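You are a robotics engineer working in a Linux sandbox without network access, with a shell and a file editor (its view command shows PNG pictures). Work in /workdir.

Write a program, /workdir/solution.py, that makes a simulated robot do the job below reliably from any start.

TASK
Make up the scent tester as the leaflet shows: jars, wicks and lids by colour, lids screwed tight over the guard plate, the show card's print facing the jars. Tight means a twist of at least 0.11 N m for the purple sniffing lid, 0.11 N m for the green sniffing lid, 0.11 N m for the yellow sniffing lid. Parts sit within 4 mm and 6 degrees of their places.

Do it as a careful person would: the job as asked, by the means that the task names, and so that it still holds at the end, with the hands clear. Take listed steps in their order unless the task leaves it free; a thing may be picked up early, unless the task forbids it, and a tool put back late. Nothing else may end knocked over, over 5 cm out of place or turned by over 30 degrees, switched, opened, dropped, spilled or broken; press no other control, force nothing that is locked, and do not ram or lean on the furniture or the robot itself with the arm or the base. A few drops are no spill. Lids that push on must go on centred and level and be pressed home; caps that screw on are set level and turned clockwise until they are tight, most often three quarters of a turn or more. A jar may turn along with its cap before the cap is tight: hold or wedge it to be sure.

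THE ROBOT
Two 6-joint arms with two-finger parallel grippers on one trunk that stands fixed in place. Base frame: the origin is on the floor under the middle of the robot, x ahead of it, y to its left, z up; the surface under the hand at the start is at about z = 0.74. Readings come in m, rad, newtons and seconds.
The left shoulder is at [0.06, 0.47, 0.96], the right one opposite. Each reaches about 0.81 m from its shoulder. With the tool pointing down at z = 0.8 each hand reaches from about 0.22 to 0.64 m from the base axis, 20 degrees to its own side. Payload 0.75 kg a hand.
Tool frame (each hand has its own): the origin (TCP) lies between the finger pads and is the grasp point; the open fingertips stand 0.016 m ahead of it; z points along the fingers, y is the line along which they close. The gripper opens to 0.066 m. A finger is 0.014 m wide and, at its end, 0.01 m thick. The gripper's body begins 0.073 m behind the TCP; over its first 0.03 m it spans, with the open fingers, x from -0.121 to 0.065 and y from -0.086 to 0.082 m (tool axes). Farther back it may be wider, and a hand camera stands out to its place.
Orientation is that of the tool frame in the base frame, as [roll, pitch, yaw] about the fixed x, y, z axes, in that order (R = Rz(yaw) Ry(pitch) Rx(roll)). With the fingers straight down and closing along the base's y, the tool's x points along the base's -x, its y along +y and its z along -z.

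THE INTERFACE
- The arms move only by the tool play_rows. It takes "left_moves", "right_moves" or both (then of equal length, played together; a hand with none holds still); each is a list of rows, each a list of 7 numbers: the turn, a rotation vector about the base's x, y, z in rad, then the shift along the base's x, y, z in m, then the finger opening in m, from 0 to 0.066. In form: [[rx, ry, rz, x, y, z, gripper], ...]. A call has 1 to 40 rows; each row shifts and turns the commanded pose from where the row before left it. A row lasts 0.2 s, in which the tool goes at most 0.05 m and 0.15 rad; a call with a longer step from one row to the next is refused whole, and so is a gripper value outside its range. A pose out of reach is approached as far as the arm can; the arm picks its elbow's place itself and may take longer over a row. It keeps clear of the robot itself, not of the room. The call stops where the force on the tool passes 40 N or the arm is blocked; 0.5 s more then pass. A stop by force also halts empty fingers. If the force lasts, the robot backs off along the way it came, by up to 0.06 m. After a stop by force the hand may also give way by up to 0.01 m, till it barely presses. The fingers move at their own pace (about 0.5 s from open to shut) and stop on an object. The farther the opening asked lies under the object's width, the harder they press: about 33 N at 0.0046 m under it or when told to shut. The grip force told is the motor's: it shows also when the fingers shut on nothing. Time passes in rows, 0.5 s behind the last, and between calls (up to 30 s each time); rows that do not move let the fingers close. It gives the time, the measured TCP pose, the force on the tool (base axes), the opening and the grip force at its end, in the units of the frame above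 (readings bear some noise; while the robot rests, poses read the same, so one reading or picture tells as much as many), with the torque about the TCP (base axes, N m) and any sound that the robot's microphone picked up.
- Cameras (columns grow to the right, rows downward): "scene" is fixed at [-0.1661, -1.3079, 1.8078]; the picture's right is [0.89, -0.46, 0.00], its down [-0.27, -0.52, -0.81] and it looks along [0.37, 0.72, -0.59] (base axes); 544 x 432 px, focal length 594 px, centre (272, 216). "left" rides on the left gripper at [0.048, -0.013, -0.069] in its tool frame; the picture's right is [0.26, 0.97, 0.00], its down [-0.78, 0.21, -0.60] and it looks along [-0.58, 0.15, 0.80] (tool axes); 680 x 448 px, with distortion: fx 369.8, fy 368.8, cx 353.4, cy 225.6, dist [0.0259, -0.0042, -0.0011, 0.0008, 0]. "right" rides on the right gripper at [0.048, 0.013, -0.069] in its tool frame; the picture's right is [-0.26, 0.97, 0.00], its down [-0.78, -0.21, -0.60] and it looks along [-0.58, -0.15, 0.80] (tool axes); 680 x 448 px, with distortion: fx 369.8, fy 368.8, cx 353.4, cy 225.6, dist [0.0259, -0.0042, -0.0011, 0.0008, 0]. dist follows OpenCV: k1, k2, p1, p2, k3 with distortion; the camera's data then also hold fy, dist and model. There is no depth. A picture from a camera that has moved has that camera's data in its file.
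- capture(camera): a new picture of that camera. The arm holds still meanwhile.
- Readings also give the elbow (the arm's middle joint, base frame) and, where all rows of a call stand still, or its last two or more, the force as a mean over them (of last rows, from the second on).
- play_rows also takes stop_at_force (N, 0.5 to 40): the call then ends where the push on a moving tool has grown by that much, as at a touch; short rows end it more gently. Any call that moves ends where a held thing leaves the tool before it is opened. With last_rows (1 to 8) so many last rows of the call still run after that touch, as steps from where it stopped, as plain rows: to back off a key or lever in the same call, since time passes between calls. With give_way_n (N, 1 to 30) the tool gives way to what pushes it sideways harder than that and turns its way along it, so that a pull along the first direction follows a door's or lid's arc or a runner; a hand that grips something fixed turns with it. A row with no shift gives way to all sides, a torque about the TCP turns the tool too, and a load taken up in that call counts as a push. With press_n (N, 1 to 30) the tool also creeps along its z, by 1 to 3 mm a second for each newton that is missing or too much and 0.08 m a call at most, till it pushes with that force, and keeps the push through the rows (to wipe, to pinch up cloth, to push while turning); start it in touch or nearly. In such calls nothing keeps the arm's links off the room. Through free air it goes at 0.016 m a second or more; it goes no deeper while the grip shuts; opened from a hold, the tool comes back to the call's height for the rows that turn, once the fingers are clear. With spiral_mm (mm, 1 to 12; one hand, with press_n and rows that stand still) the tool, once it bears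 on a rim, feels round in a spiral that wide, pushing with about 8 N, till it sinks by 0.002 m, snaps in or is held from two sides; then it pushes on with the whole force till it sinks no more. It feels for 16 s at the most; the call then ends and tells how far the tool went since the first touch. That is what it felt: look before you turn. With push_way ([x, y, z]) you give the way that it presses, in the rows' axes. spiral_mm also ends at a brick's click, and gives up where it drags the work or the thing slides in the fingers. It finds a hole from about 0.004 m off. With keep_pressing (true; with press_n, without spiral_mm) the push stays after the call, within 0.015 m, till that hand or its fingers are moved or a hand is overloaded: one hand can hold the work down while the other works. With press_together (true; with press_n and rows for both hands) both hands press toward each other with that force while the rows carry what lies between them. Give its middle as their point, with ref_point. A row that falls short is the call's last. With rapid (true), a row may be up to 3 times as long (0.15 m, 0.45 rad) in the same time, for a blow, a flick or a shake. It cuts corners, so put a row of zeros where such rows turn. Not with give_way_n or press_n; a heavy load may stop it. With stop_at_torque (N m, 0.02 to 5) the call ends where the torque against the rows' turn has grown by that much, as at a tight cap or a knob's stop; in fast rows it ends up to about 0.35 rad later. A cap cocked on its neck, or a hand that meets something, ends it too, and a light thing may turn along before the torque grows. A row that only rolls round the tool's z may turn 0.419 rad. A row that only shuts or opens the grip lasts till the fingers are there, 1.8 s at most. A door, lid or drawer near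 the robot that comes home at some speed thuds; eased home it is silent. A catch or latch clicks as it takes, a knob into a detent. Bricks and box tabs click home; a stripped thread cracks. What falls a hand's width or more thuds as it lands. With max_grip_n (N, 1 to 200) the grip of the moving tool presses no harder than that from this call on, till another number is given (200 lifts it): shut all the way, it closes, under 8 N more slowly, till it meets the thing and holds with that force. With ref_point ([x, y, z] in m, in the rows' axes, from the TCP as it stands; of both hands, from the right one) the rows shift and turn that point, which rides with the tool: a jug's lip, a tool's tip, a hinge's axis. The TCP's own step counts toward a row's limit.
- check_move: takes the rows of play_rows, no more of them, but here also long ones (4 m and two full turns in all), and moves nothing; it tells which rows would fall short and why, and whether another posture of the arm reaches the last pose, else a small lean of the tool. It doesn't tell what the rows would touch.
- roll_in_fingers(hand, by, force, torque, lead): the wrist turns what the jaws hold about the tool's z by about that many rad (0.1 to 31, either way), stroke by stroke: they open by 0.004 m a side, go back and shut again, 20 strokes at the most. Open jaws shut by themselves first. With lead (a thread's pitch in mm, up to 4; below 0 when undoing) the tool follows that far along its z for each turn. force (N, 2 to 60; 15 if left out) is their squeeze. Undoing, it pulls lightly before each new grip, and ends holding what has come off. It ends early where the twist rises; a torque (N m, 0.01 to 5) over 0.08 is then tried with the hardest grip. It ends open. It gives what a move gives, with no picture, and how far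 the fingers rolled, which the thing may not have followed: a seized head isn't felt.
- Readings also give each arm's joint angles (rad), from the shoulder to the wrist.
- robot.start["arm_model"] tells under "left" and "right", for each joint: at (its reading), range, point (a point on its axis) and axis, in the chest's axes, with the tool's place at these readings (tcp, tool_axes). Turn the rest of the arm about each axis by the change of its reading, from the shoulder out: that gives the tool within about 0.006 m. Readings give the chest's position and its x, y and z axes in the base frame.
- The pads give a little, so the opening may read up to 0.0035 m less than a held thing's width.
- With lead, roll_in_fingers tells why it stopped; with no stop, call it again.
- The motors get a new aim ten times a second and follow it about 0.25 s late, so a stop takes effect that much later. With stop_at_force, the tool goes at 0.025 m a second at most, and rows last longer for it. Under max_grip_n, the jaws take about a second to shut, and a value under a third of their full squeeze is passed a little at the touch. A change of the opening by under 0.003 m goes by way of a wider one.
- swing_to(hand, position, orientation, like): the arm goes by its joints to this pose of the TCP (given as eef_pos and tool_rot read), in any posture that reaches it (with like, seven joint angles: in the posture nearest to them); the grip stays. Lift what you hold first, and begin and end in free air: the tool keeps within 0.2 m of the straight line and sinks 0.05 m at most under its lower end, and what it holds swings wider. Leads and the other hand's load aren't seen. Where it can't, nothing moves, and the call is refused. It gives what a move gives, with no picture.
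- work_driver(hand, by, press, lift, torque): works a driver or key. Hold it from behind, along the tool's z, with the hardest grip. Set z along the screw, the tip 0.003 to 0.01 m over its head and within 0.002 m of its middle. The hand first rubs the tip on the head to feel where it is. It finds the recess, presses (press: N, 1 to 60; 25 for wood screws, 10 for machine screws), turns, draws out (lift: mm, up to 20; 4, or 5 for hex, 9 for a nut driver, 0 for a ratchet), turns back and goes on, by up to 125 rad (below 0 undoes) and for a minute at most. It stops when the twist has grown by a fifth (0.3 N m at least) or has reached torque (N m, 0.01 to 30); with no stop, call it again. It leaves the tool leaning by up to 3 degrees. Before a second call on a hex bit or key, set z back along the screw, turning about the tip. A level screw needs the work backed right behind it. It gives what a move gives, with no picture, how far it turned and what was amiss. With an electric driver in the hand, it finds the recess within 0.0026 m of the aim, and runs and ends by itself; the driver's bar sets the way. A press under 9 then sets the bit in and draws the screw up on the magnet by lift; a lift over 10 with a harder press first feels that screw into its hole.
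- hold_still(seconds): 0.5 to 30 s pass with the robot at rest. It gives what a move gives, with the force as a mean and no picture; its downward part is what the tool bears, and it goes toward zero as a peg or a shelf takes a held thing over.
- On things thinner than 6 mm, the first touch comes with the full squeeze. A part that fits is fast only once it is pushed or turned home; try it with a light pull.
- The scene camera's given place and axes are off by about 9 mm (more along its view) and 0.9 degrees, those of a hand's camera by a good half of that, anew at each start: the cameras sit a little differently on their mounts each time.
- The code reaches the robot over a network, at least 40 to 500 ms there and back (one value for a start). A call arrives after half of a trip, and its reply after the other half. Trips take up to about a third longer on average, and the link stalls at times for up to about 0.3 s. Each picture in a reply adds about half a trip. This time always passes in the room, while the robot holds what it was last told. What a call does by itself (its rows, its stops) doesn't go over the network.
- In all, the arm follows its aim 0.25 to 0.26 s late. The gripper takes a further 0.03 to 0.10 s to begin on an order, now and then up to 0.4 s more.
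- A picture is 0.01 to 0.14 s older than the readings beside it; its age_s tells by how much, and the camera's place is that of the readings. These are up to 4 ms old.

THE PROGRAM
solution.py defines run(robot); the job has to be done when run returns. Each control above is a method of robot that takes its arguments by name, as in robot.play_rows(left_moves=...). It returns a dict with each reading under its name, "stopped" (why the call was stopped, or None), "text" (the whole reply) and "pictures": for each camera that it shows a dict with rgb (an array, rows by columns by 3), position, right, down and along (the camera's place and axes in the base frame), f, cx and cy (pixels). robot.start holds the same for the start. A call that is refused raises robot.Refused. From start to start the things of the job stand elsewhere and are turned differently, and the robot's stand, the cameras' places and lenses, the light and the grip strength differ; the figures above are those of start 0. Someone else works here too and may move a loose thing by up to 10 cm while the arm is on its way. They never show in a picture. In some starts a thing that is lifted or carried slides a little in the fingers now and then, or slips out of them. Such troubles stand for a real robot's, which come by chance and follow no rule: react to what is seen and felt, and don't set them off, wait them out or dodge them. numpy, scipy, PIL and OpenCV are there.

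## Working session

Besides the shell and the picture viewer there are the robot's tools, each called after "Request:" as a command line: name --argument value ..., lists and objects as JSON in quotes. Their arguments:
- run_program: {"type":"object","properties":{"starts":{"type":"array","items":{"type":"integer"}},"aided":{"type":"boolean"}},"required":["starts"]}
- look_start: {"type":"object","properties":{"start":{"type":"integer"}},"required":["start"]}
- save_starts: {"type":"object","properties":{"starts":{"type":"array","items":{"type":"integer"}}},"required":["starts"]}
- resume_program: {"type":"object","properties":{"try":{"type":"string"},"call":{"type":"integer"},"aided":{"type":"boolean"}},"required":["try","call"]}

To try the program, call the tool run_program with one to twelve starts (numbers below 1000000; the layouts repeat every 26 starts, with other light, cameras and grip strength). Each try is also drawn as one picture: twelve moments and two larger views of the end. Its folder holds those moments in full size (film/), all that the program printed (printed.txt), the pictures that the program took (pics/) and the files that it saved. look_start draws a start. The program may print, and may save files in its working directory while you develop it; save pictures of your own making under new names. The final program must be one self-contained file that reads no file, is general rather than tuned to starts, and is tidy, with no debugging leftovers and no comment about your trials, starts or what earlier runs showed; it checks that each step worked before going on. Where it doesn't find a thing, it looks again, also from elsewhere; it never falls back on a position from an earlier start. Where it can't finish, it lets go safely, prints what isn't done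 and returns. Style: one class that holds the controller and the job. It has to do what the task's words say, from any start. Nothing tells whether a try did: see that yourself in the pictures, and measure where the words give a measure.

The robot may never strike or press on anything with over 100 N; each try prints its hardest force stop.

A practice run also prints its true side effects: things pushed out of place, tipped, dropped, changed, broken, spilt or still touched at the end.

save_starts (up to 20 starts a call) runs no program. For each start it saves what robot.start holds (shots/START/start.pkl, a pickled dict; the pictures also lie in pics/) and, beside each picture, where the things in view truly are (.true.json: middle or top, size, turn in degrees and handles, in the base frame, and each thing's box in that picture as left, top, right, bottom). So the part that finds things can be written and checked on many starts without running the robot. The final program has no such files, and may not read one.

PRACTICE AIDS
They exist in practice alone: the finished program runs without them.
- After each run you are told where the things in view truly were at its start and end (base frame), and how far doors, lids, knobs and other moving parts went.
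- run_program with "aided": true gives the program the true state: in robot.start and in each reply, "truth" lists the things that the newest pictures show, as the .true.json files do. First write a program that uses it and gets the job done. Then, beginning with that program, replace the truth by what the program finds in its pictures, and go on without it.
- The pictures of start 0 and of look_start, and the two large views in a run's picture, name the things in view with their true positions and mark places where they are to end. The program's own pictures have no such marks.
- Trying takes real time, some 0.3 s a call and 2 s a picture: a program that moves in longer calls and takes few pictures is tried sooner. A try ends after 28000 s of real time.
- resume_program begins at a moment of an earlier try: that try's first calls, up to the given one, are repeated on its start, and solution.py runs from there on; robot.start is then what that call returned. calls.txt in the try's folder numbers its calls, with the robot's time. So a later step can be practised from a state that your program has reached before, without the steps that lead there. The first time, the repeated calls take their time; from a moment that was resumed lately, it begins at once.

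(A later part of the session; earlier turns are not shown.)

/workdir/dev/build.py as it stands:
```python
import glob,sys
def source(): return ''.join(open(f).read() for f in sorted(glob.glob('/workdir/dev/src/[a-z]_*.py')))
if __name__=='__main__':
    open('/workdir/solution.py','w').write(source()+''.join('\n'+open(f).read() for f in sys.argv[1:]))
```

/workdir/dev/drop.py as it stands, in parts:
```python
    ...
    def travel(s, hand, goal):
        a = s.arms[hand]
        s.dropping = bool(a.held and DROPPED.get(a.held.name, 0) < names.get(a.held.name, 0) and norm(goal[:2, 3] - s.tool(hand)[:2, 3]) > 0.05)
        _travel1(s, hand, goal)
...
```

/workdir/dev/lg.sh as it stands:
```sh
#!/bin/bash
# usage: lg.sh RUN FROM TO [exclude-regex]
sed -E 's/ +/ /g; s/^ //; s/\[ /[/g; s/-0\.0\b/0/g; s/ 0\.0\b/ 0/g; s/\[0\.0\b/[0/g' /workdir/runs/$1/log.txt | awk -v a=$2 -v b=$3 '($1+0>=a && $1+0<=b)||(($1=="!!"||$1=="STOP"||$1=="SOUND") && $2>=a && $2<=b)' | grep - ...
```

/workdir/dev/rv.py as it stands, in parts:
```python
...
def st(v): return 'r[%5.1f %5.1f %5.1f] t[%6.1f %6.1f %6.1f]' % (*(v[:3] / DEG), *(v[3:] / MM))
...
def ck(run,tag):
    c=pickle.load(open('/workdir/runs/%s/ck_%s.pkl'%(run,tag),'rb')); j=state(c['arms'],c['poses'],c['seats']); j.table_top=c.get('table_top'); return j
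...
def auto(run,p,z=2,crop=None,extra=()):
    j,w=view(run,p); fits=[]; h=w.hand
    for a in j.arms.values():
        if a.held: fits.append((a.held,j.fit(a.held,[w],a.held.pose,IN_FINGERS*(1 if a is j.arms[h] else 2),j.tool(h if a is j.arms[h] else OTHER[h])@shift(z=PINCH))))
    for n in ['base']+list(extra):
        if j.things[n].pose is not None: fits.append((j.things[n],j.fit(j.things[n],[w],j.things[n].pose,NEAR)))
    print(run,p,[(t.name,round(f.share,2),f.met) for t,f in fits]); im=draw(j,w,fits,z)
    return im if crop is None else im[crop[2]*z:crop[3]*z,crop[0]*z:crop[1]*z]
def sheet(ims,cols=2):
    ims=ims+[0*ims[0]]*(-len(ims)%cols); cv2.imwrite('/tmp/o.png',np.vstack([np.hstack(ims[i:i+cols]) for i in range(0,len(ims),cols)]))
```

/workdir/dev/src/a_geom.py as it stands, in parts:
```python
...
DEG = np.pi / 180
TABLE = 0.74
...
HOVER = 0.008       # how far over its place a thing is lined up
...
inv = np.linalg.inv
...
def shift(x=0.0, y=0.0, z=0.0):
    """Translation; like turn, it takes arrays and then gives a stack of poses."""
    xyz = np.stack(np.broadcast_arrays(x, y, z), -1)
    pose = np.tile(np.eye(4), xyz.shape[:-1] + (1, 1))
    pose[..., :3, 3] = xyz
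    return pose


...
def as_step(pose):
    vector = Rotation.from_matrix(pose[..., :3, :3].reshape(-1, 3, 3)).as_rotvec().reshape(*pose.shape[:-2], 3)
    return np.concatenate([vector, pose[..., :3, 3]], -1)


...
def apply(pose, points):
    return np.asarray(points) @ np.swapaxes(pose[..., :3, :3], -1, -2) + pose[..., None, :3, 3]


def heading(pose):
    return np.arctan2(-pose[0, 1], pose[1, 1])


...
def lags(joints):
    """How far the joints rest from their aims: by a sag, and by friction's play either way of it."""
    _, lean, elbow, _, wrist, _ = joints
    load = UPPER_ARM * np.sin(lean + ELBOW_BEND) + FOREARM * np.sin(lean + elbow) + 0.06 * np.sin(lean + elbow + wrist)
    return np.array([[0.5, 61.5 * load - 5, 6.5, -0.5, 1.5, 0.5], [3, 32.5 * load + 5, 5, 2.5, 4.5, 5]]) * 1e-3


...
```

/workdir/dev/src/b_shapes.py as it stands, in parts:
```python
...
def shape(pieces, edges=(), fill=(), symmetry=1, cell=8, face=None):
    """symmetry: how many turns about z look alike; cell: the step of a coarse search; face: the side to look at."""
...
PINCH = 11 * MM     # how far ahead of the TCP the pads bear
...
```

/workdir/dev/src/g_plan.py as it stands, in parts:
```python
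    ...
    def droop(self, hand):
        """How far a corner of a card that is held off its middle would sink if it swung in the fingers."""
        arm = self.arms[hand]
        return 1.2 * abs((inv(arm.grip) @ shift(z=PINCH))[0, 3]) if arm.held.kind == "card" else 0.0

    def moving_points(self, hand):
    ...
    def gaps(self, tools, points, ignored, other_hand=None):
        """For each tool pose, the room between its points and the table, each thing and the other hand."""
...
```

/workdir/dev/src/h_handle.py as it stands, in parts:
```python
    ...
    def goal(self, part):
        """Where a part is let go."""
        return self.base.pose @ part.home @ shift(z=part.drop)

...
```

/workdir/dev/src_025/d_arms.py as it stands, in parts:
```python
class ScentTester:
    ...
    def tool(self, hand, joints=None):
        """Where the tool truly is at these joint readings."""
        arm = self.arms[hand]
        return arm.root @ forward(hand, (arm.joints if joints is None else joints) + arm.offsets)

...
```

```bash
cd /workdir/dev; for r in 43 51 30; do n=$(grep "plan ======== card" /workdir/runs/030_start$r/log.txt | head -1 | awk '{print $1}'); echo "== $r $n"; ./lg.sh 030_start$r $n $((n+75)) 'settle|slide' | cut -c1-140| awk '/recover/{c++} c<3' | head -62; done
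```

```text
== 43 562
562 p117 sight base share 1.00 met 86 n1 r[0 0 0.1] t[0.2 -0.5 -0.2]
562 p117 sight yellow lid share 1.00 met 56 n2 r[-1.1 -0.7 0] t[-0.2 0.5 0.6] seat r[0.4 -1.1 0] t[-0.8 -0.3 1.2]
562 p117 advance CK yellow lid done True cpu 106
562 p117 plan ======== card right cost 7.6 direct tilt 15 w 3 sq False
563 p117 travel right r[-0.1 0.2 0.2] t[0.1 0.9 -2.8] q[0.53 0.96 0.59 -0.33 1.50 2.08]
564 p118 sight card share 0.88 met 96 n1 r[0 0.9 -0.3] t[-1.8 -1.6 0.1]
571 p119 sight card share 0.82 met 93 n1 r[0 0 0.1] t[0.1 -1.1 0.2]
576 p119 fingers 0 -> 4.1 33.1N
578 p120 measure_held card share 1.00 met 58 n1 r[-0.4 0.4 -0.2] t[1.0 -1.1 3.7]
578 p120 advance CK card done False cpu 107
578 p120 plan ======== card right cost 0.9 direct held
STOP 579 in row 29 (right hand): the held thing left the tool; the commanded pose is now the measured one
SOUND 579 thud']
580 p120 anchor right True [0.40 -0.20 3.01 -0.35 2.34 0.91]
!! 580 play the right arm was stopped: stopped in row 29 (right hand): the held thing left the tool; the commanded pose is now the measured 
582 p120 fingers 16.0 -> 16.1 0.0N
584 p120 fingers 66.0 -> 66.1 0.1N
584 p120 recover ok
585 p120 travel right r[-0.1 0.3 -0.1] t[-1.3 0.6 1.3] q[0.24 -0.54 2.21 0.02 1.48 0.20]
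586 p120 travel left r[0 -0.1 0] t[1.0 3.3 -1.4] q[1.00 0.35 1.31 0.01 1.40 0.48]
588 p121 travel left r[0.1 -0.1 -0.1] t[-0.5 2.6 -2.2] q[0.68 0.16 1.50 0.11 1.57 0.65]
590 p122 travel left r[-0.2 0.1 0.3] t[-0.6 -0.7 0.9] q[0.63 0.53 1.05 0.07 1.42 -0.10]
592 p123 travel left r[0.1 0.1 0.1] t[0 0.4 1.0] q[0.71 0.68 0.78 -0.09 1.63 1.27]
594 p124 travel left r[-0.1 0.1 -0.1] t[-1.6 -2.2 -1.0] q[0.21 -0.53 2.20 0.05 1.48 0.30]
595 p124 travel right r[0.2 0.1 0.2] t[2.2 -1.6 1.6] q[0.94 0.08 1.63 -0.02 1.34 0.31]
597 p125 travel right r[-0.3 0.1 0.2] t[1.2 -1.5 -2.6] q[0.55 -0.01 1.67 0.06 1.58 0.41]
599 p126 travel right r[0.2 0.1 0] t[-2.2 2.7 0.2] q[0.51 0.30 1.35 0.05 1.35 -0.34]
601 p127 travel right r[-0.1 -0.4 0] t[1.5 0.4 -0.6] q[0.62 0.47 1.10 -0.11 1.53 1.09]
602 p128 locate card 0 
602 p128 locate_fallen card False share 0.29 met 134 n15
603 p128 travel right r[-0.1 0.4 0.1] t[-0.9 -2.3 -2.5] q[0.25 -0.54 2.19 0.02 1.49 0.21]
604 p128 travel left r[-0.3 -0.2 -0.2] t[-0.5 2.1 0] q[1.09 0.50 1.07 -0.02 1.52 0.92]
606 p129 travel left r[0.3 0 0.1] t[-2.7 1.7 -1.0] q[0.86 0.10 1.59 0.15 1.50 1.18]
608 p130 travel left r[0.1 0.2 0] t[-0.7 -0.3 0.2] q[0.71 0.37 1.31 0.01 1.32 0.35]
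610 p131 travel left r[-0.2 -0.2 -0.1] t[1.3 -0.5 0.9] q[0.76 0.55 1.02 -0.10 1.59 1.69]
612 p132 travel left r[0.2 0.2 0] t[-3.6 2.7 -1.0] q[0.23 -0.52 2.20 0.06 1.48 0.31]
613 p132 travel right r[0.1 -0.1 -0.2] t[-0.8 0.7 -0.6] q[0.72 0.12 1.58 0.04 1.35 -0.28]
615 p133 travel right r[0.3 -0.2 0.1] t[1.9 2.2 1.6] q[0.40 0.27 1.30 0.01 1.68 -0.09]
617 p134 travel right r[-0.1 0.3 0] t[-1.8 -0.3 1.2] q[0.45 0.65 0.79 0.11 1.59 -0.73]
619 p135 travel right r[0.1 -0.4 -0.1] t[-1.2 -0.7 4.7] q[0.58 0.81 0.51 -0.08 1.72 0.67]
620 p136 locate card 0 
620 p136 locate_fallen card False share 0.29 met 172 n15
621 p136 travel right r[-0.2 0.3 0] t[1.1 -5.1 -2.1] q[0.27 -0.54 2.20 0.02 1.49 0.23]
622 p136 travel left r[-0.1 -0.2 0.1] t[2.5 -3.8 0.6] q[0.86 0.27 1.43 0.06 1.35 -0.01]
624 p137 travel left r[0.1 -0.2 -0.2] t[3.0 -1.3 -0.2] q[0.54 0.34 1.26 0.07 1.65 0.18]
626 p138 travel left r[-1.8 -2.4 0] t[7.5 -4.3 15.0] q[0.59 0.84 0.53 0.13 1.70 -0.47]
628 p139 travel left r[-11.1 -13.5 -0.2] t[36.2 -30.1 91.2] q[0.67 1.00 0.50 -0.06 1.85 0.87]
630 p140 travel left r[0 0.1 0.2] t[-1.8 2.7 -2.7] q[0.24 -0.53 2.19 0.05 1.49 0.31]
631 p140 travel right r[-0.3 -0.1 0.4] t[0.3 2.3 0.1] q[1.11 0.18 1.50 -0.06 1.40 0.84]
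633 p141 travel right r[-0.1 0.1 0.1] t[-1.3 0.3 -5.7] q[0.83 -0.14 1.80 0.10 1.54 1.03]
635 p142 travel right r[0.1 0.3 -0.1] t[1.5 0.8 0.9] q[0.66 0.09 1.66 -0.02 1.26 0.18]
637 p143 travel right r[-0.1 -0.3 -0.1] t[0.7 1.0 0.6] q[0.72 0.30 1.36 -0.13 1.49 1.54]
== 51 490
490 p109 sight base share 1.00 met 245 n1 r[0 0 -0.1] t[0.7 0 0.4]
490 p109 sight yellow lid share 1.00 met 68 n2 r[0.3 0.5 0] t[-0.1 -0.3 0.6] seat r[0.5 0.1 0] t[0.8 0.1 1.4]
490 p109 advance CK yellow lid done True cpu 119
490 p109 plan ======== card right cost 13.0 air tilt -15 w 3 sq False
492 p109 travel right r[0.4 0.1 -0.2] t[0.2 1.0 1.7] q[0.02 0.97 0.57 0.29 1.61 1.30]
493 p110 sight card share 0.98 met 80 n1 r[-0.2 0.8 -0.1] t[-0.9 3.0 0]
495 p111 sight card share 0.98 met 88 n1 r[0 0 -0.1] t[0.6 -2.9 -0.1]
497 p111 fingers 0 -> 1.9 26.8N
499 p111 travel right r[1.2 -17.2 0.1] t[49.3 3.4 80.6] q[0.03 1.09 0.48 0.31 1.89 1.41]
500 p112 measure_held card share 1.00 met 48 n1 r[-0.1 -0.3 -0.3] t[-0.1 -0.4 0.6]
500 p112 advance CK card done False cpu 125
500 p112 plan ======== card right cost 9.2 air held
501 p112 travel right r[-0.2 0.2 -0.1] t[0.6 -1.4 -2.0] q[0.73 0.66 0.99 0.27 1.61 1.26]
502 p112 travel left r[-0.2 0 0.3] t[0.3 0.5 1.1] q[0.96 0.23 1.65 0.09 0.74 -1.21]
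504 p114 measure_held card share 1.00 met 45 n2 r[0 0 0] t[2.0 0 0.9]
504 p114 sight card share 1.00 met 158 n3 r[-0.2 0.2 0.3] t[-0.2 0.4 0.3]
505 p114 travel left r[0.4 -0.4 -0.1] t[0.9 0.1 -1.5] q[1.28 0.39 1.34 -0.44 1.00 -2.24]
506 p115 sight card share 1.00 met 118 n1 r[0.3 0.1 -0.4] t[-0.4 0.3 -0.1]
508 p116 sight card share 1.00 met 113 n1 r[0 -0.1 0] t[0 -0.2 -0.1]
510 p116 fingers 0 -> 2.1 27.1N
512 p116 fingers 18.1 -> 18.0 0.0N
514 p116 fingers 66.0 -> 65.8 0.0N
515 p116 travel right r[0 0 -0.1] t[-0.4 -0.1 -1.7] q[0.23 -0.53 2.19 0.02 1.52 0.24]
516 p117 measure_held card share 1.00 met 39 n1 r[0 -0.1 -0.1] t[0 -0.1 0]
516 p117 advance CK card done False cpu 126
516 p117 plan ======== card left cost 1.1 direct held
517 p117 travel left r[-0.5 -0.1 0.2] t[0.6 -0.9 1.7] q[0.96 0.58 1.17 -0.17 0.85 -2.88]
518 p117 travel right r[0.4 0.1 -0.2] t[3.9 3.3 2.1] q[0.52 0.39 1.67 0.59 0.87 -0.88]
519 p118 sight base share 0.84 met 147 n1 r[0.1 0 0] t[-0.1 -0.1 0]
520 p119 measure_held card share 1.00 met 41 n3 r[2.4 0.5 1.1] t[-0.7 -0.7 0]
522 p120 sight base share 0.90 met 66 n1 r[-0.1 0 0.1] t[0.6 -0.2 0.3]
523 p121 measure_held card share 1.00 met 41 n3 r[-1.4 -0.2 -0.8] t[0 0.4 -0.7]
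525 p122 sight base share 0.95 met 70 n1 r[0 0 0] t[0.3 0.3 0]
525 p122 sight card share 1.00 met 41 n2 r[0.1 -0.1 -0.1] t[0.1 0.1 0]
531 p123 sight base share 0.86 met 57 n1 r[0 0 0.1] t[0.3 0.2 0]
531 p123 sight card share 1.00 met 41 n2 r[0.4 -0.4 0.2] t[0.8 0.9 0]
534 p123 sink card to -3 True n=1 (1.6 -0.4 -1.5) (0.5 0.8 -3.3)
536 p123 sink card to -8 True n=1 (0.8 0.5 -3.3) (1.9 -0.1 -5.8)
538 p123 sink card to -18 True n=1 (4.7 -2.5 -7.8) (-0.2 2.2 -15.5)
538 p123 lower card True 0.5
540 p123 fingers 18.1 -> 18.3 0.1N
542 p123 fingers 66.0 -> 65.8 0.1N
543 p124 sight base share 0.94 met 45 n1 r[0 0 0] t[-1.1 -0.5 -0.6]
543 p124 locate card 0 
!! 543 sight the card isn't where it was [base 0.94/48][card 0.14/112]
545 p124 fingers 66.0 -> 65.8 0.1N
547 p124 fingers 66.0 -> 65.8 0.0N
549 p124 fingers 66.0 -> 65.8 0.0N
551 p124 fingers 66.0 -> 65.8 0.1N
551 p124 recover ok
552 p124 travel right r[-0.1 0.3 0] t[-2.4 -0.6 -1.9] q[0.23 -0.53 2.19 0.02 1.51 0.24]
553 p124 travel left r[-0.1 -0.4 0] t[0.4 0.3 -0.8] q[1.05 0.31 1.34 -0.09 1.37 0.45]
555 p125 travel left r[0 0.4 0] t[-1.4 1.2 -2.2] q[0.74 0.13 1.50 0.00 1.54 0.64]
557 p126 travel left r[-0.3 0 0.2] t[0.3 -0.8 0.9] q[0.68 0.48 1.09 -0.03 1.38 -0.13]
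559 p127 travel left r[0.3 -0.1 0] t[0.1 0.6 0.3] q[0.78 0.66 0.78 -0.19 1.60 1.26]
561 p128 travel left r[0 0.1 0.3] t[-1.3 0.2 -0.4] q[0.30 -0.54 2.21 -0.05 1.43 0.29]
562 p128 travel right r[0.3 0 0.3] t[0.3 -1.4 1.3] q[0.88 0.14 1.62 -0.02 1.33 0.31]
564 p129 travel right r[-0.4 0.2 0.2] t[2.1 0.2 -0.9] q[0.50 0.01 1.70 0.06 1.55 0.41]
== 30 600
600 p118 sight base share 0.97 met 91 n1 r[0.1 0 -0.1] t[1.1 -0.5 0.6]
600 p118 sight yellow lid share 1.00 met 65 n2 r[0.1 -0.3 0] t[0.1 0.1 1.5] seat r[-0.6 -0.4 0] t[-0.3 0.4 2.1]
600 p118 advance CK yellow lid done True cpu 99
600 p118 plan ======== card right cost 6.5 direct tilt 0 w 3 sq False
601 p118 travel left r[0.3 0.2 0.1] t[2.1 -1.1 -0.7] q[0.23 -0.55 2.22 0.05 1.44 0.23]
602 p118 travel right r[-0.1 -0.2 -0.1] t[1.1 0.2 0.7] q[0.36 0.98 0.54 -0.05 1.40 1.91]
603 p119 sight card share 0.93 met 105 n1 r[-0.1 2.9 -0.4] t[-5.2 -2.5 0.1]
606 p119 fingers 39.7 -> 40.0 0.4N
608 p119 fingers 66.0 -> 65.5 0.2N
608 p119 recover ok
608 p119 plan ======== card right cost 8.8 direct tilt 0 w 3 sq False
609 p119 travel right r[-0.1 0.1 0.4] t[-1.7 -1.1 -1.6] q[0.35 0.99 0.52 -0.06 1.41 1.93]
610 p120 locate card 0 
!! 610 sight the card isn't where it was [card 0.00/89]
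612 p120 fingers 66.0 -> 65.5 0.0N
614 p120 fingers 66.0 -> 65.1 0.2N
614 p120 recover ok
615 p120 travel right r[0 0.3 0] t[0.8 0.8 0.5] q[0.22 -0.54 2.21 0.02 1.49 0.25]
616 p120 travel left r[-0.1 -0.4 -0.1] t[-0.2 -2.9 0.8] q[1.02 0.30 1.36 0.00 1.35 0.44]
618 p121 travel left r[0.2 0 -0.3] t[-1.0 1.5 -0.6] q[0.71 0.14 1.51 0.10 1.53 0.62]
620 p122 travel left r[-0.2 0.1 0.2] t[0.8 -0.2 0.1] q[0.65 0.48 1.11 0.06 1.36 -0.15]
622 p123 travel left r[-0.2 -0.3 0.1] t[0.9 0.5 1.7] q[0.74 0.69 0.75 -0.10 1.61 1.23]
624 p124 travel left r[0.1 0.5 -0.1] t[-0.4 0.2 -0.4] q[0.24 -0.55 2.21 0.05 1.43 0.24]
625 p124 travel right r[0.1 0.2 0.1] t[1.2 -0.7 1.1] q[0.92 0.10 1.66 -0.02 1.30 0.36]
627 p125 travel right r[0.3 0.2 0.2] t[-1.6 0.4 0.5] q[0.53 -0.00 1.71 0.06 1.54 0.46]
629 p126 travel right r[-0.1 0.2 -0.3] t[0.6 -0.4 1.7] q[0.50 0.32 1.39 0.06 1.31 -0.28]
631 p127 travel right r[0.2 -0.2 -0.1] t[1.7 0.3 2.3] q[0.61 0.47 1.14 -0.12 1.48 1.14]
632 p128 locate card 0.7869062901155327 [591.65 -229.47 745.70] -119 up 1.0
632 p128 advance CK card done False cpu 107
632 p128 plan ======== card right cost 1.1 direct tilt -7 w 3 sq True
633 p128 travel right r[-0.3 0.1 0.1] t[-1.5 0.1 0.3] q[0.38 0.80 0.87 0.09 1.37 2.46]
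634 p129 sight card share 0.72 met 77 n1 r[0.1 0.1 -0.1] t[0.8 1.5 0]
636 p130 sight card share 0.91 met 99 n1 r[1.1 2.1 0] t[-3.4 3.4 -0.2]
638 p130 fingers 0 -> 1.9 32.7N
640 p131 measure_held card share 0.84 met 68 n3 r[-0.4 6.5 0.9] t[1.2 -1.0 7.5]
640 p131 advance CK card done False cpu 108
640 p131 plan ======== card right cost 0.3 direct held
641 p131 travel right r[-0.5 0.3 -0.3] t[0.7 -1.2 -0.9] q[0.93 0.78 0.90 0.01 1.48 -0.57]
642 p131 travel left r[0.2 -0.3 -0.2] t[-1.0 -2.3 0.6] q[1.39 0.40 1.54 -0.52 0.94 1.71]
643 p132 sight base share 1.00 met 93 n1 r[-0.2 0 0] t[0.5 0.1 0.1]
644 p133 measure_held card share 0.67 met 58 n10 r[0.5 -6.3 -0.6] t[-2.9 0.8 -9.5]
646 p134 sight base share 0.99 met 86 n1 r[0 0 0] t[-0.1 -0.2 0]
647 p135 measure_held card share 0.64 met 56 n3 r[-0.3 -0.1 0] t[0.4 0.1 -0.2]
649 p136 sight base share 1.00 met 89 n1 r[0 0 0] t[0.3 0 0]
649 p136 sight card share 0.63 met 54 n2 r[0 0.3 0] t[-0.6 0 0]
651 p137 sight base share 0.97 met 77 n1 r[0 0 0] t[-0.2 0 0]
651 p137 sight card share 0.71 met 61 n2 r[0 0.2 0] t[-0.4 0 0]
655 p137 sink card to -3 True n=1 (1.4 1.2 0.7) (-2.0 -0.3 -8.6)
656 p137 sink card to -8 True n=0 (-1.6 -0.3 -8.4)
657 p137 sink card to -18 True n=0 (-0.3 0.5 -15.3)
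657 p137 lower card True 0.7
659 p137 fingers 17.9 -> 17.9 0.0N
661 p137 fingers 66.0 -> 66.1 0.0N
662 p138 sight base share 0.96 met 150 n1 r[0 -0.1 0.1] t[-0.8 -0.9 -0.2]
662 p138 advance CK card done True cpu 113
663 p138 travel left r[0.3 -0.1 0.2] t[-0.5 1.6 -0.2] q[0.24 -0.54 2.21 0.06 1.43 0.24]
664 p138 travel right r[-0.2 0.3 0] t[-2.0 0.4 -1.9] q[0.22 -0.54 2.20 0.02 1.49 0.24]
```

```bash
cd /workdir/dev; ./lg.sh 030_start30 602 610 | cut -c1-140; ./lg.sh 030_start43 563 580 | cut -c1-140;  ./lg.sh 030_start51 517 543 | cut -c1-140; python3 - <<'E'
from rv import *
sheet([auto('030_start43',p,1,extra=['card']) for p in (118,119,120,125)]+[auto('030_start30',p,1,extra=['card']) for p in (119,120)])
E
```

```text
602 p118 travel right r[-0.1 -0.2 -0.1] t[1.1 0.2 0.7] q[0.36 0.98 0.54 -0.05 1.40 1.91]
603 p119 sight card share 0.93 met 105 n1 r[-0.1 2.9 -0.4] t[-5.2 -2.5 0.1]
604 p119 slide r[2.8 -7.6 0] t[23.8 10.3 44.5] Fz 2
!! 604 settle the right hand doesn't get to where it should [card 0.93/113]
606 p119 fingers 39.7 -> 40.0 0.4N
608 p119 fingers 66.0 -> 65.5 0.2N
608 p119 recover ok
608 p119 plan ======== card right cost 8.8 direct tilt 0 w 3 sq False
609 p119 travel right r[-0.1 0.1 0.4] t[-1.7 -1.1 -1.6] q[0.35 0.99 0.52 -0.06 1.41 1.93]
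610 p120 locate card 0 
!! 610 sight the card isn't where it was [card 0.00/89]
563 p117 travel right r[-0.1 0.2 0.2] t[0.1 0.9 -2.8] q[0.53 0.96 0.59 -0.33 1.50 2.08]
564 p118 sight card share 0.88 met 96 n1 r[0 0.9 -0.3] t[-1.8 -1.6 0.1]
565 p118 slide r[-0.2 0.2 0.1] t[0.9 1.8 -1.3] Fz 3
570 p118 settle r[-0.3 0 0] t[-0.3 -0.4 -2.1]
571 p119 sight card share 0.82 met 93 n1 r[0 0 0.1] t[0.1 -1.1 0.2]
572 p119 slide r[0.2 -0.3 -0.1] t[0.6 -0.9 5.1] Fz 3
575 p119 settle r[0.3 -0.4 0.5] t[0.8 0.3 -0.3]
576 p119 fingers 0 -> 4.1 33.1N
577 p119 slide r[1.2 -1.9 -0.4] t[5.3 1.8 15.2] Fz -1
578 p120 measure_held card share 1.00 met 58 n1 r[-0.4 0.4 -0.2] t[1.0 -1.1 3.7]
578 p120 advance CK card done False cpu 107
578 p120 plan ======== card right cost 0.9 direct held
STOP 579 in row 29 (right hand): the held thing left the tool; the commanded pose is now the measured one
SOUND 579 thud']
580 p120 anchor right True [0.40 -0.20 3.01 -0.35 2.34 0.91]
!! 580 play the right arm was stopped: stopped in row 29 (right hand): the held thing left the tool; the commanded pose is now the measured 
517 p117 travel left r[-0.5 -0.1 0.2] t[0.6 -0.9 1.7] q[0.96 0.58 1.17 -0.17 0.85 -2.88]
518 p117 travel right r[0.4 0.1 -0.2] t[3.9 3.3 2.1] q[0.52 0.39 1.67 0.59 0.87 -0.88]
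519 p118 sight base share 0.84 met 147 n1 r[0.1 0 0] t[-0.1 -0.1 0]
520 p119 measure_held card share 1.00 met 41 n3 r[2.4 0.5 1.1] t[-0.7 -0.7 0]
521 p119 slide r[-0.2 0 0] t[0.4 -0.7 0.8] Fz 2
521 p119 settle r[-0.2 0 0] t[0.4 -1.1 1.0]
522 p120 sight base share 0.90 met 66 n1 r[-0.1 0 0.1] t[0.6 -0.2 0.3]
523 p121 measure_held card share 1.00 met 41 n3 r[-1.4 -0.2 -0.8] t[0 0.4 -0.7]
524 p121 settle r[0 -0.2 0] t[0.8 -0.6 0.8]
525 p122 sight base share 0.95 met 70 n1 r[0 0 0] t[0.3 0.3 0]
525 p122 sight card share 1.00 met 41 n2 r[0.1 -0.1 -0.1] t[0.1 0.1 0]
530 p122 settle r[-0.1 0 0.2] t[1.3 -0.8 0]
531 p123 sight base share 0.86 met 57 n1 r[0 0 0.1] t[0.3 0.2 0]
531 p123 sight card share 1.00 met 41 n2 r[0.4 -0.4 0.2] t[0.8 0.9 0]
532 p123 settle r[0.1 0.1 -0.3] t[-0.1 -0.1 -1.0]
533 p123 slide r[0 0.5 0.4] t[-1.0 0 -1.6] Fz 4
534 p123 sink card to -3 True n=1 (1.6 -0.4 -1.5) (0.5 0.8 -3.3)
535 p123 slide r[0 0.3 0.2] t[-0.4 -0.7 -4.5] Fz 7
536 p123 sink card to -8 True n=1 (0.8 0.5 -3.3) (1.9 -0.1 -5.8)
537 p123 slide r[0.8 0.8 0] t[-3.4 1.1 -9.0] Fz 6
538 p123 sink card to -18 True n=1 (4.7 -2.5 -7.8) (-0.2 2.2 -15.5)
538 p123 lower card True 0.5
540 p123 fingers 18.1 -> 18.3 0.1N
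542 p123 fingers 66.0 -> 65.8 0.1N
543 p124 sight base share 0.94 met 45 n1 r[0 0 0] t[-1.1 -0.5 -0.6]
543 p124 locate card 0 
!! 543 sight the card isn't where it was [base 0.94/48][card 0.14/112]
030_start43 118 [('base', 0.0, 0), ('card', np.float64(0.88), 97)]
030_start43 119 [('base', 0.0, 0), ('card', np.float64(0.82), 94)]
030_start43 120 [('card', 1.0, 58), ('base', 0.0, 0), ('card', np.float64(0.87), 47)]
030_start43 125 [('base', np.float64(0.9), 314)]
030_start30 119 [('base', 0.0, 0), ('card', np.float64(0.7), 64)]
030_start30 120 [('base', 0.0, 0), ('card', np.float64(0.0), 0)]
```

View /tmp/o.png

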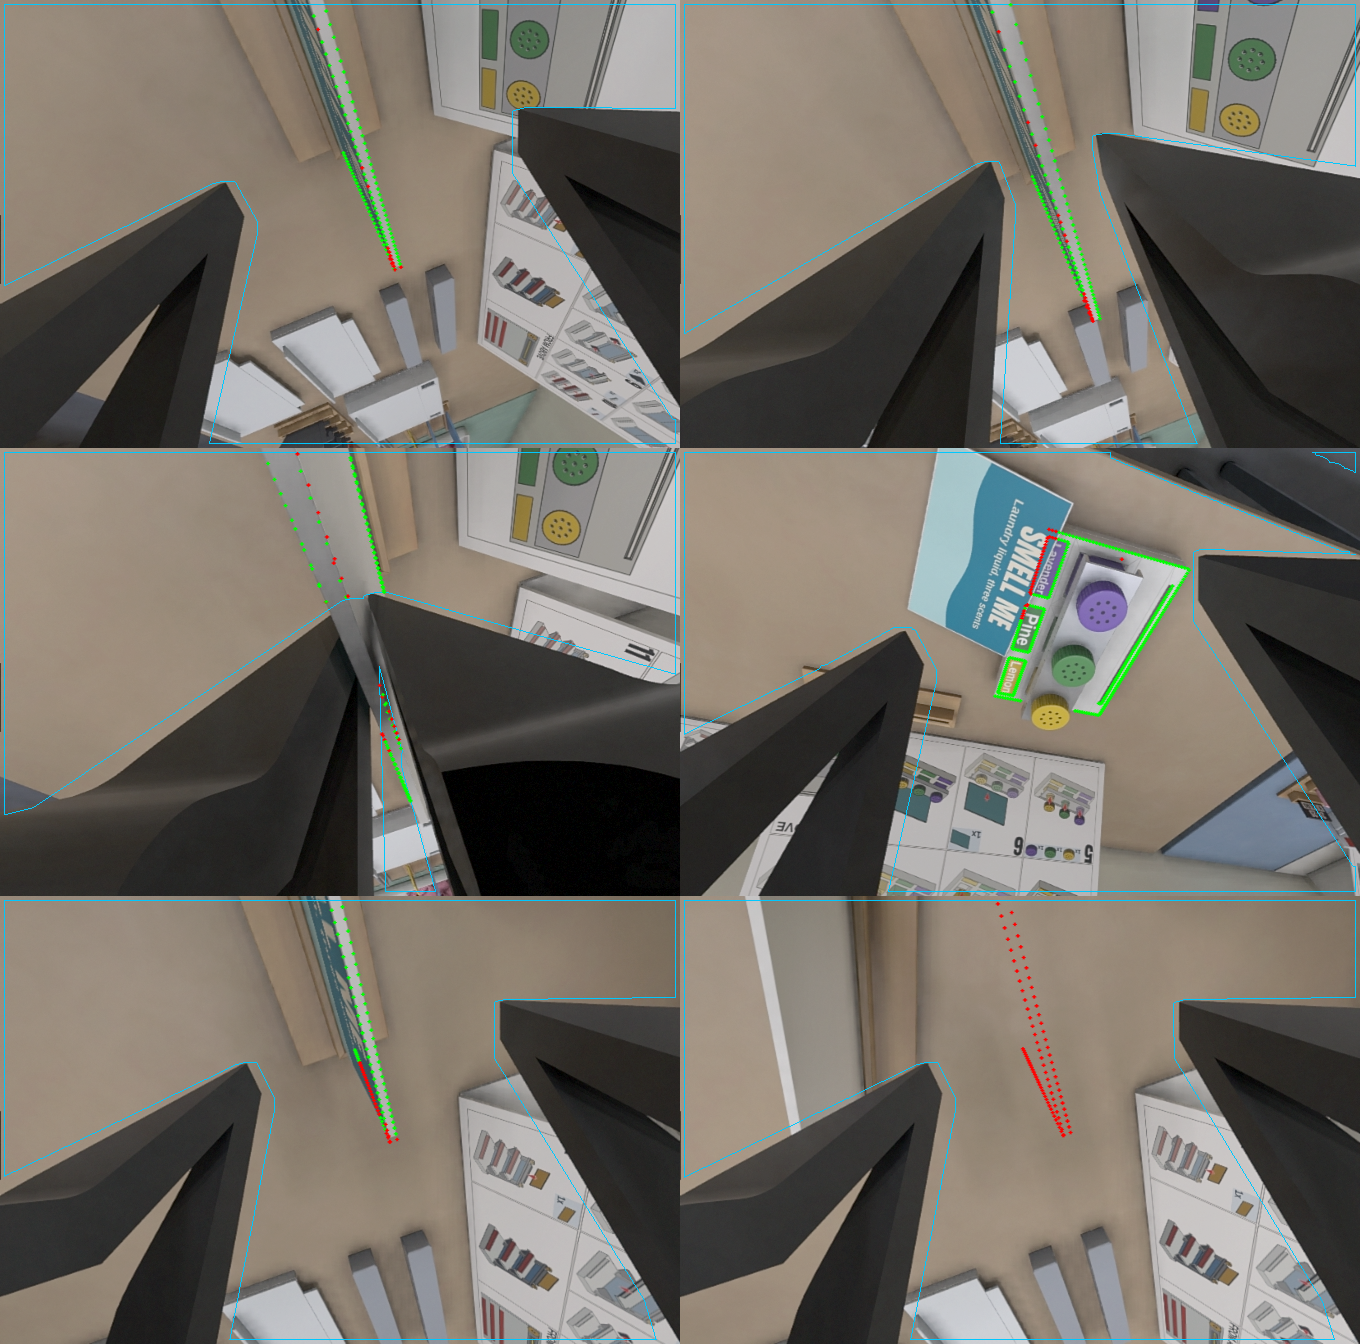

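```bash
cd /workdir/dev; grep measure_held /workdir/runs/030_start43/log.txt | awk '{$1=$1};1' | cut -d' ' -f1,5- | sed 's/share//; s/met.*n[0-9]* r/r/' | awk 'NR%2==1' | head -20; cat > t43.py <<'E'
from rv import *
j=ck('030_start43','0578'); a=j.arms['right']; th=a.held
print('opening',a.opening, 'grip', st(as_step(inv(a.grip)@shift(z=PINCH))), 'droop',j.droop('right'))
spin=np.eye(4); goal=shift(z=th.guide+2.5*HOVER+j.droop('right'))@j.goal(th)@inv(a.grip)
def play(h,aims,**k):
    for i,q in enumerate(aims):
        q=q+lags(q)[0]; T=j.tool(h,q); P=T@a.grip
        g=j.gaps(T[None],j.moving_points(h),th)[0]
        if i%2==0: print(i,q,P[:3,3]*1e3,'yaw %.0f'%(heading(P)/DEG),'up %.2f'%P[2,2],'low %.0f'%((apply(P,th.shape.corners)[:,2].min()-TABLE)*1e3),'gap %.0f'%(g.min()*1e3))
    raise SystemExit
j.play=play; j.travel('right',goal)
E
python3 t43.py; python3 - <<'E'
from rv import *
sheet([auto('030_start51',p,1,extra=['card']) for p in (118,119,121,123,124,126)])
E
```

```text
66 purple jar  0.80 r[ -0.4 1.0 -0.3] t[ -0.3 -0.2 -0.5]
70 purple jar  0.81 r[ 0.1 0.2 0.0] t[ 0.1 0.0 -0.1]
98 green jar  0.94 r[ -0.2 -0.0 -0.1] t[ -0.1 0.0 0.1]
117 yellow jar  1.00 r[ -0.0 -0.0 0.3] t[ -0.3 -0.3 0.6]
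135 yellow jar  0.94 r[ -0.2 0.2 0.4] t[ 0.5 -0.1 1.4]
143 yellow jar  0.90 r[ -0.3 -0.2 -0.3] t[ -0.1 0.1 0.1]
162 purple wick  1.00 r[ 0.2 0.6 -0.0] t[ -0.1 0.1 0.3]
180 green wick  1.00 r[ 1.1 1.9 -0.5] t[ -0.2 -0.1 -0.3]
186 green wick  1.00 r[ -0.0 0.2 0.0] t[ -0.1 0.1 0.2]
207 yellow wick  0.90 r[ 0.0 0.9 0.1] t[ -0.2 0.0 0.4]
232 plate  0.94 r[ -0.2 -1.0 -0.4] t[ -0.5 -0.6 1.4]
256 plate  0.82 r[ 0.1 0.9 0.4] t[ 1.5 0.2 -2.3]
261 plate  0.82 r[ -0.0 0.0 -0.0] t[ 0.0 0.0 -0.0]
281 purple lid  1.00 r[ -0.6 -1.2 -0.0] t[ 0.4 -0.1 -0.2]
355 green lid  0.89 r[ -0.1 0.6 0.2] t[ -0.1 -0.2 1.5]
359 green lid  0.99 r[ -0.1 -0.3 0.1] t[ 0.1 0.0 0.0]
440 yellow lid  1.00 r[ -0.2 -0.5 0.0] t[ 0.2 0.0 -0.1]
578 card  1.00 r[ -0.4 0.4 -0.2] t[ 1.0 -1.1 3.7]
opening 0.0022 grip r[  0.4 164.6  -0.6] t[  -0.0    1.1   95.6] droop 3.162846490440512e-05
0 [  0.51   0.98   0.50  -0.33   1.71   1.97] [601.75 -253.35 808.26] yaw -87 up 0.99 low 63 gap 31
2 [  0.51   0.94   0.55  -0.35   1.89   1.91] [548.84 -283.58 829.12] yaw -87 up 0.99 low 77 gap 36
4 [  0.51   0.91   0.57  -0.35   1.98   1.87] [521.99 -297.24 842.87] yaw -87 up 0.97 low 88 gap 39
6 [  0.57   0.91   0.57  -0.33   1.96   1.74] [510.15 -262.40 840.51] yaw -75 up 0.97 low 90 gap 39
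8 [  0.63   0.91   0.57  -0.31   1.94   1.60] [495.64 -233.40 839.51] yaw -64 up 0.97 low 92 gap 39
10 [  0.68   0.91   0.57  -0.30   1.93   1.46] [479.54 -205.76 838.73] yaw -53 up 0.97 low 96 gap 39
12 [  0.74   0.91   0.57  -0.28   1.92   1.33] [462.02 -179.51 838.13] yaw -41 up 0.96 low 96 gap 39
14 [  0.79   0.90   0.57  -0.26   1.91   1.19] [443.27 -154.64 837.66] yaw -30 up 0.95 low 91 gap 39
16 [  0.85   0.90   0.57  -0.24   1.89   1.05] [423.42 -131.16 837.30] yaw -18 up 0.95 low 87 gap 39
18 [  0.90   0.90   0.57  -0.22   1.88   0.92] [402.61 -109.00 836.99] yaw -6 up 0.94 low 82 gap 33
20 [  0.96   0.90   0.57  -0.21   1.87   0.78] [380.92 -88.13 836.72] yaw 5 up 0.93 low 79 gap 8
22 [  0.95   0.97   0.55  -0.20   1.77   0.81] [397.19 -67.09 801.06] yaw 4 up 0.95 low 46 gap -6
24 [  0.96   1.01   0.52  -0.20   1.57   0.85] [431.93 -17.04 779.08] yaw 3 up 0.99 low 33 gap 5
26 [  0.96   1.03   0.50  -0.20   1.48   0.88] [448.46   8.50 771.79] yaw 3 up 1.00 low 30 gap 2
030_start51 118 [('card', 1.0, 40), ('base', np.float64(0.83), 145), ('card', 1.0, 39)]
030_start51 119 [('card', np.float64(0.88), 76), ('base', np.float64(0.99), 142), ('card', np.float64(0.88), 75)]
030_start51 121 [('card', np.float64(0.76), 120), ('base', np.float64(0.97), 138), ('card', np.float64(0.82), 129)]
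030_start51 123 [('card', 1.0, 41), ('base', np.float64(0.88), 58), ('card', 1.0, 41)]
030_start51 124 [('base', np.float64(0.92), 45), ('card', np.float64(0.24), 28)]
030_start51 126 [('base', np.float64(0.92), 33)]
```

View /tmp/o.png

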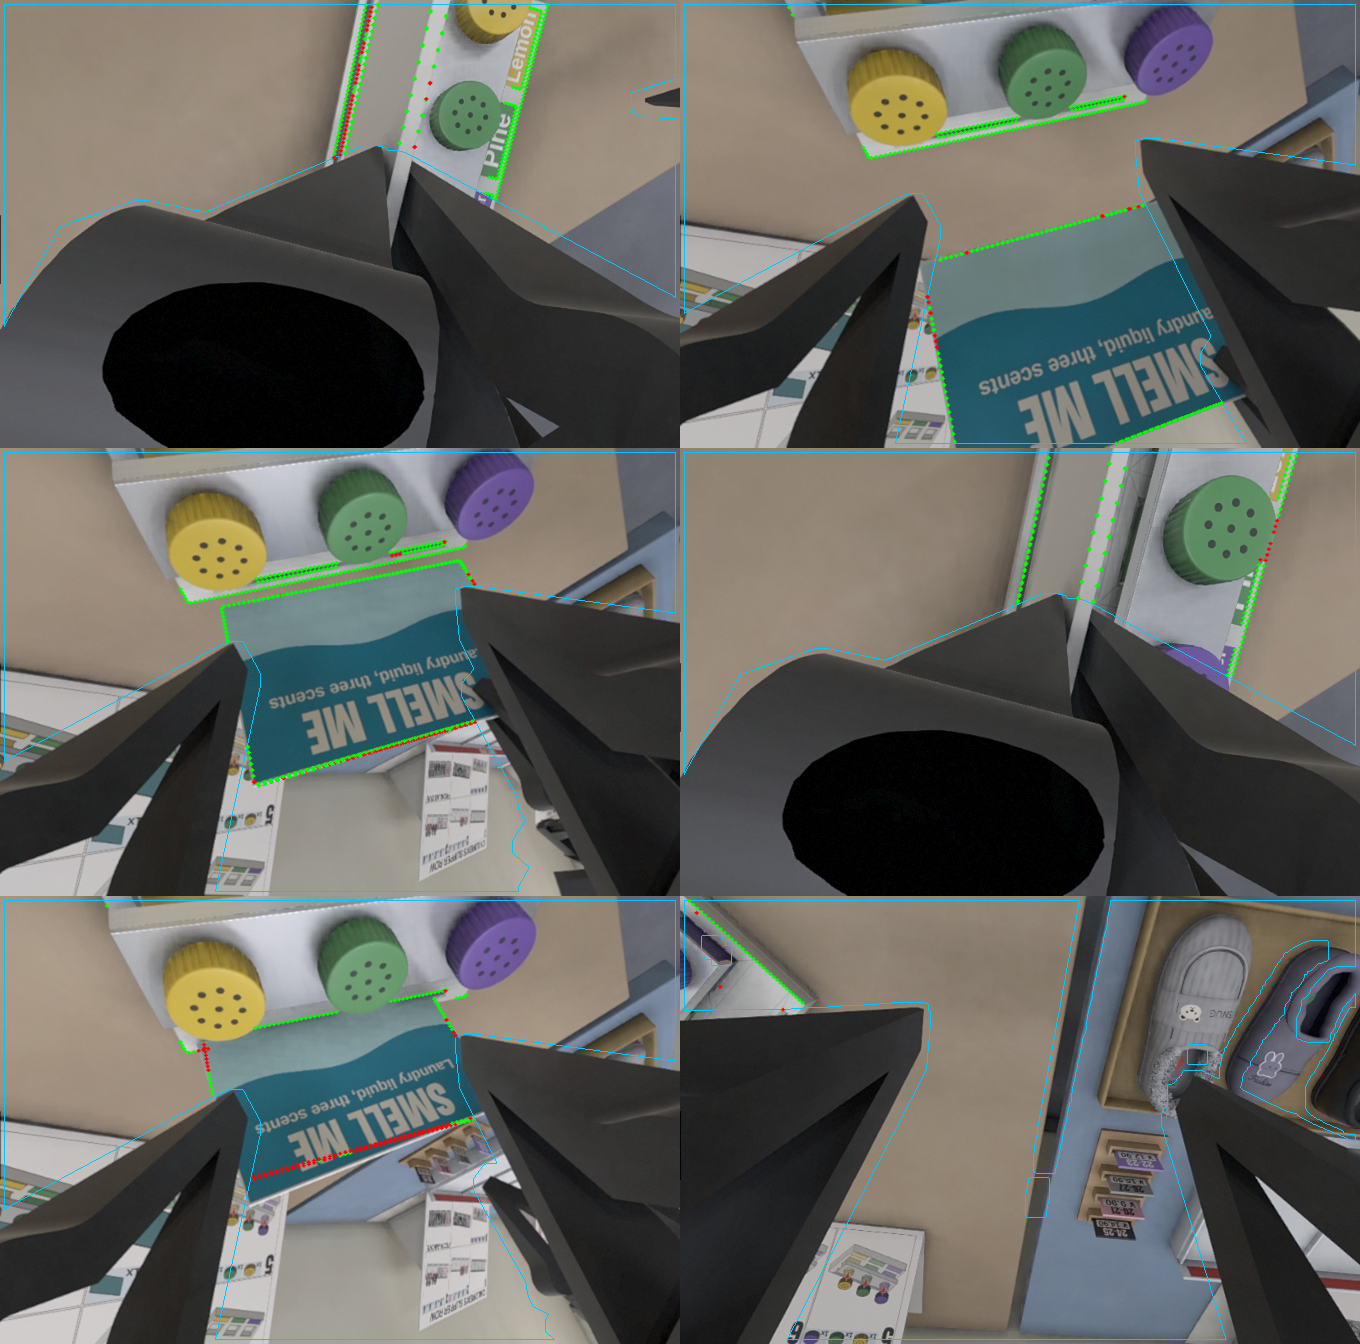

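```bash
cd /workdir/runs; ls -d */ | sed 's/_start.*//' | sort | uniq -c | tail -14 | tr '\n' ' '; echo; for d in 019_* 02[0-7]_* 030_*; do if grep -q "sink card" $d/log.txt 2>/dev/null; then echo "$d $(grep -E 'plan ======== card' $d/log.txt | head -1 | awk '{print $9,$10,$12}') | $(grep -E 'sink card|lower card' $d/log.txt | sed -E 's/.*(sink card to|lower card)//; s/True/T/; s/False/F/; s/\(.*//' | tr -d '\n' | cut -c1-150)"; fi; done
```

```text
      2 017       3 018       6 019       4 020       6 021       1 022       1 023       4 024      12 025       6 026       2 027       6 028       4 029      12 030 
021_start0 0.8 direct 7 |  -3 T n=0  -8 T n=0  -18 T n=0  T -0.8
021_start21 2.0 direct 23 |  -3 T n=1  -8 T n=1  -18 T n=0  -22 T n=0  T 1.7 -3 T n=1  -8 T n=0  -18 T n=0  T -0.2
021_start22 0.8 direct 0 |  -3 T n=0  -8 T n=0  -18 T n=0  T -0.9
021_start8 4.3 direct -30 |  -3 T n=0  -8 T n=0  -18 T n=0  T -0.3
024_start21 2.0 direct 23 |  -3 T n=1  -8 T n=0  -18 T n=0  T 1.1
024_start22 0.8 direct 0 |  -3 T n=0  -8 T n=0  -18 T n=0  T -2.7
025_start10 0.9 direct 0 |  -3 T n=1  -8 T n=0  -18 T n=0  T 0.4
025_start13 2.0 direct 30 |  -3 T n=0  -8 T n=0  -18 T n=0  T 0.1
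025_start14 1.1 direct 0 |  -3 T n=0  -8 T n=0  -18 T n=0  T -0.1
025_start16 0.6 direct 0 |  -3 T n=0  -8 T n=0  -18 T n=0  -22 T n=0  T 0.8
025_start18 0.6 direct 0 |  -3 T n=0  -8 T n=0  -18 T n=0  T 1.2
025_start19 0.7 direct 0 |  -3 T n=1  -8 T n=0  -18 T n=0  T 0.4
025_start3 1.3 direct 0 |  -3 T n=1  -8 T n=0  -18 T n=0  T 1.6
025_start6 1.0 direct 15 |  -3 T n=1  -8 T n=0  -18 T n=0  T 0.2
025_start7 0.9 direct 7 |  -3 T n=0  -8 T n=0  -18 T n=0  T 0.7
025_start9 2.8 direct 15 |  -3 T n=1  -8 T n=0  -18 T n=0  T 1.6
030_start26 0.8 direct 7 |  -3 T n=0  -8 T n=0  -18 T n=0  T 0.2
030_start27 3.3 direct 38 |  -3 F n=3  F 19.9 -3 T n=2  -8 T n=0  -18 T n=0  T -0.6
030_start28 3.6 direct 38 |  -3 T n=0  -8 T n=0  -18 T n=0  T 0.1
030_start30 6.5 direct 0 |  -3 T n=1  -8 T n=0  -18 T n=0  T 0.7
030_start31 4.7 direct 7 |  -3 T n=1  -8 T n=0  -18 T n=0  T -0.2
030_start34 4.8 direct 38 |  -3 T n=1  -8 T n=0  -18 T n=0  T -0.8
030_start38 2.8 direct 38 |  -3 T n=1  -8 T n=0  -18 T n=0  T 0.2
030_start46 1.0 direct 15 |  -3 T n=1  -8 T n=0  -18 T n=0  T 0.6
030_start47 2.2 direct 30 |  -3 T n=1  -8 T n=0  -18 T n=0  T 1.7
030_start51 13.0 air -15 |  -3 T n=1  -8 T n=1  -18 T n=1  T 0.5 -3 T n=1  -8 T n=1  -18 F n=3  F 6.5
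```

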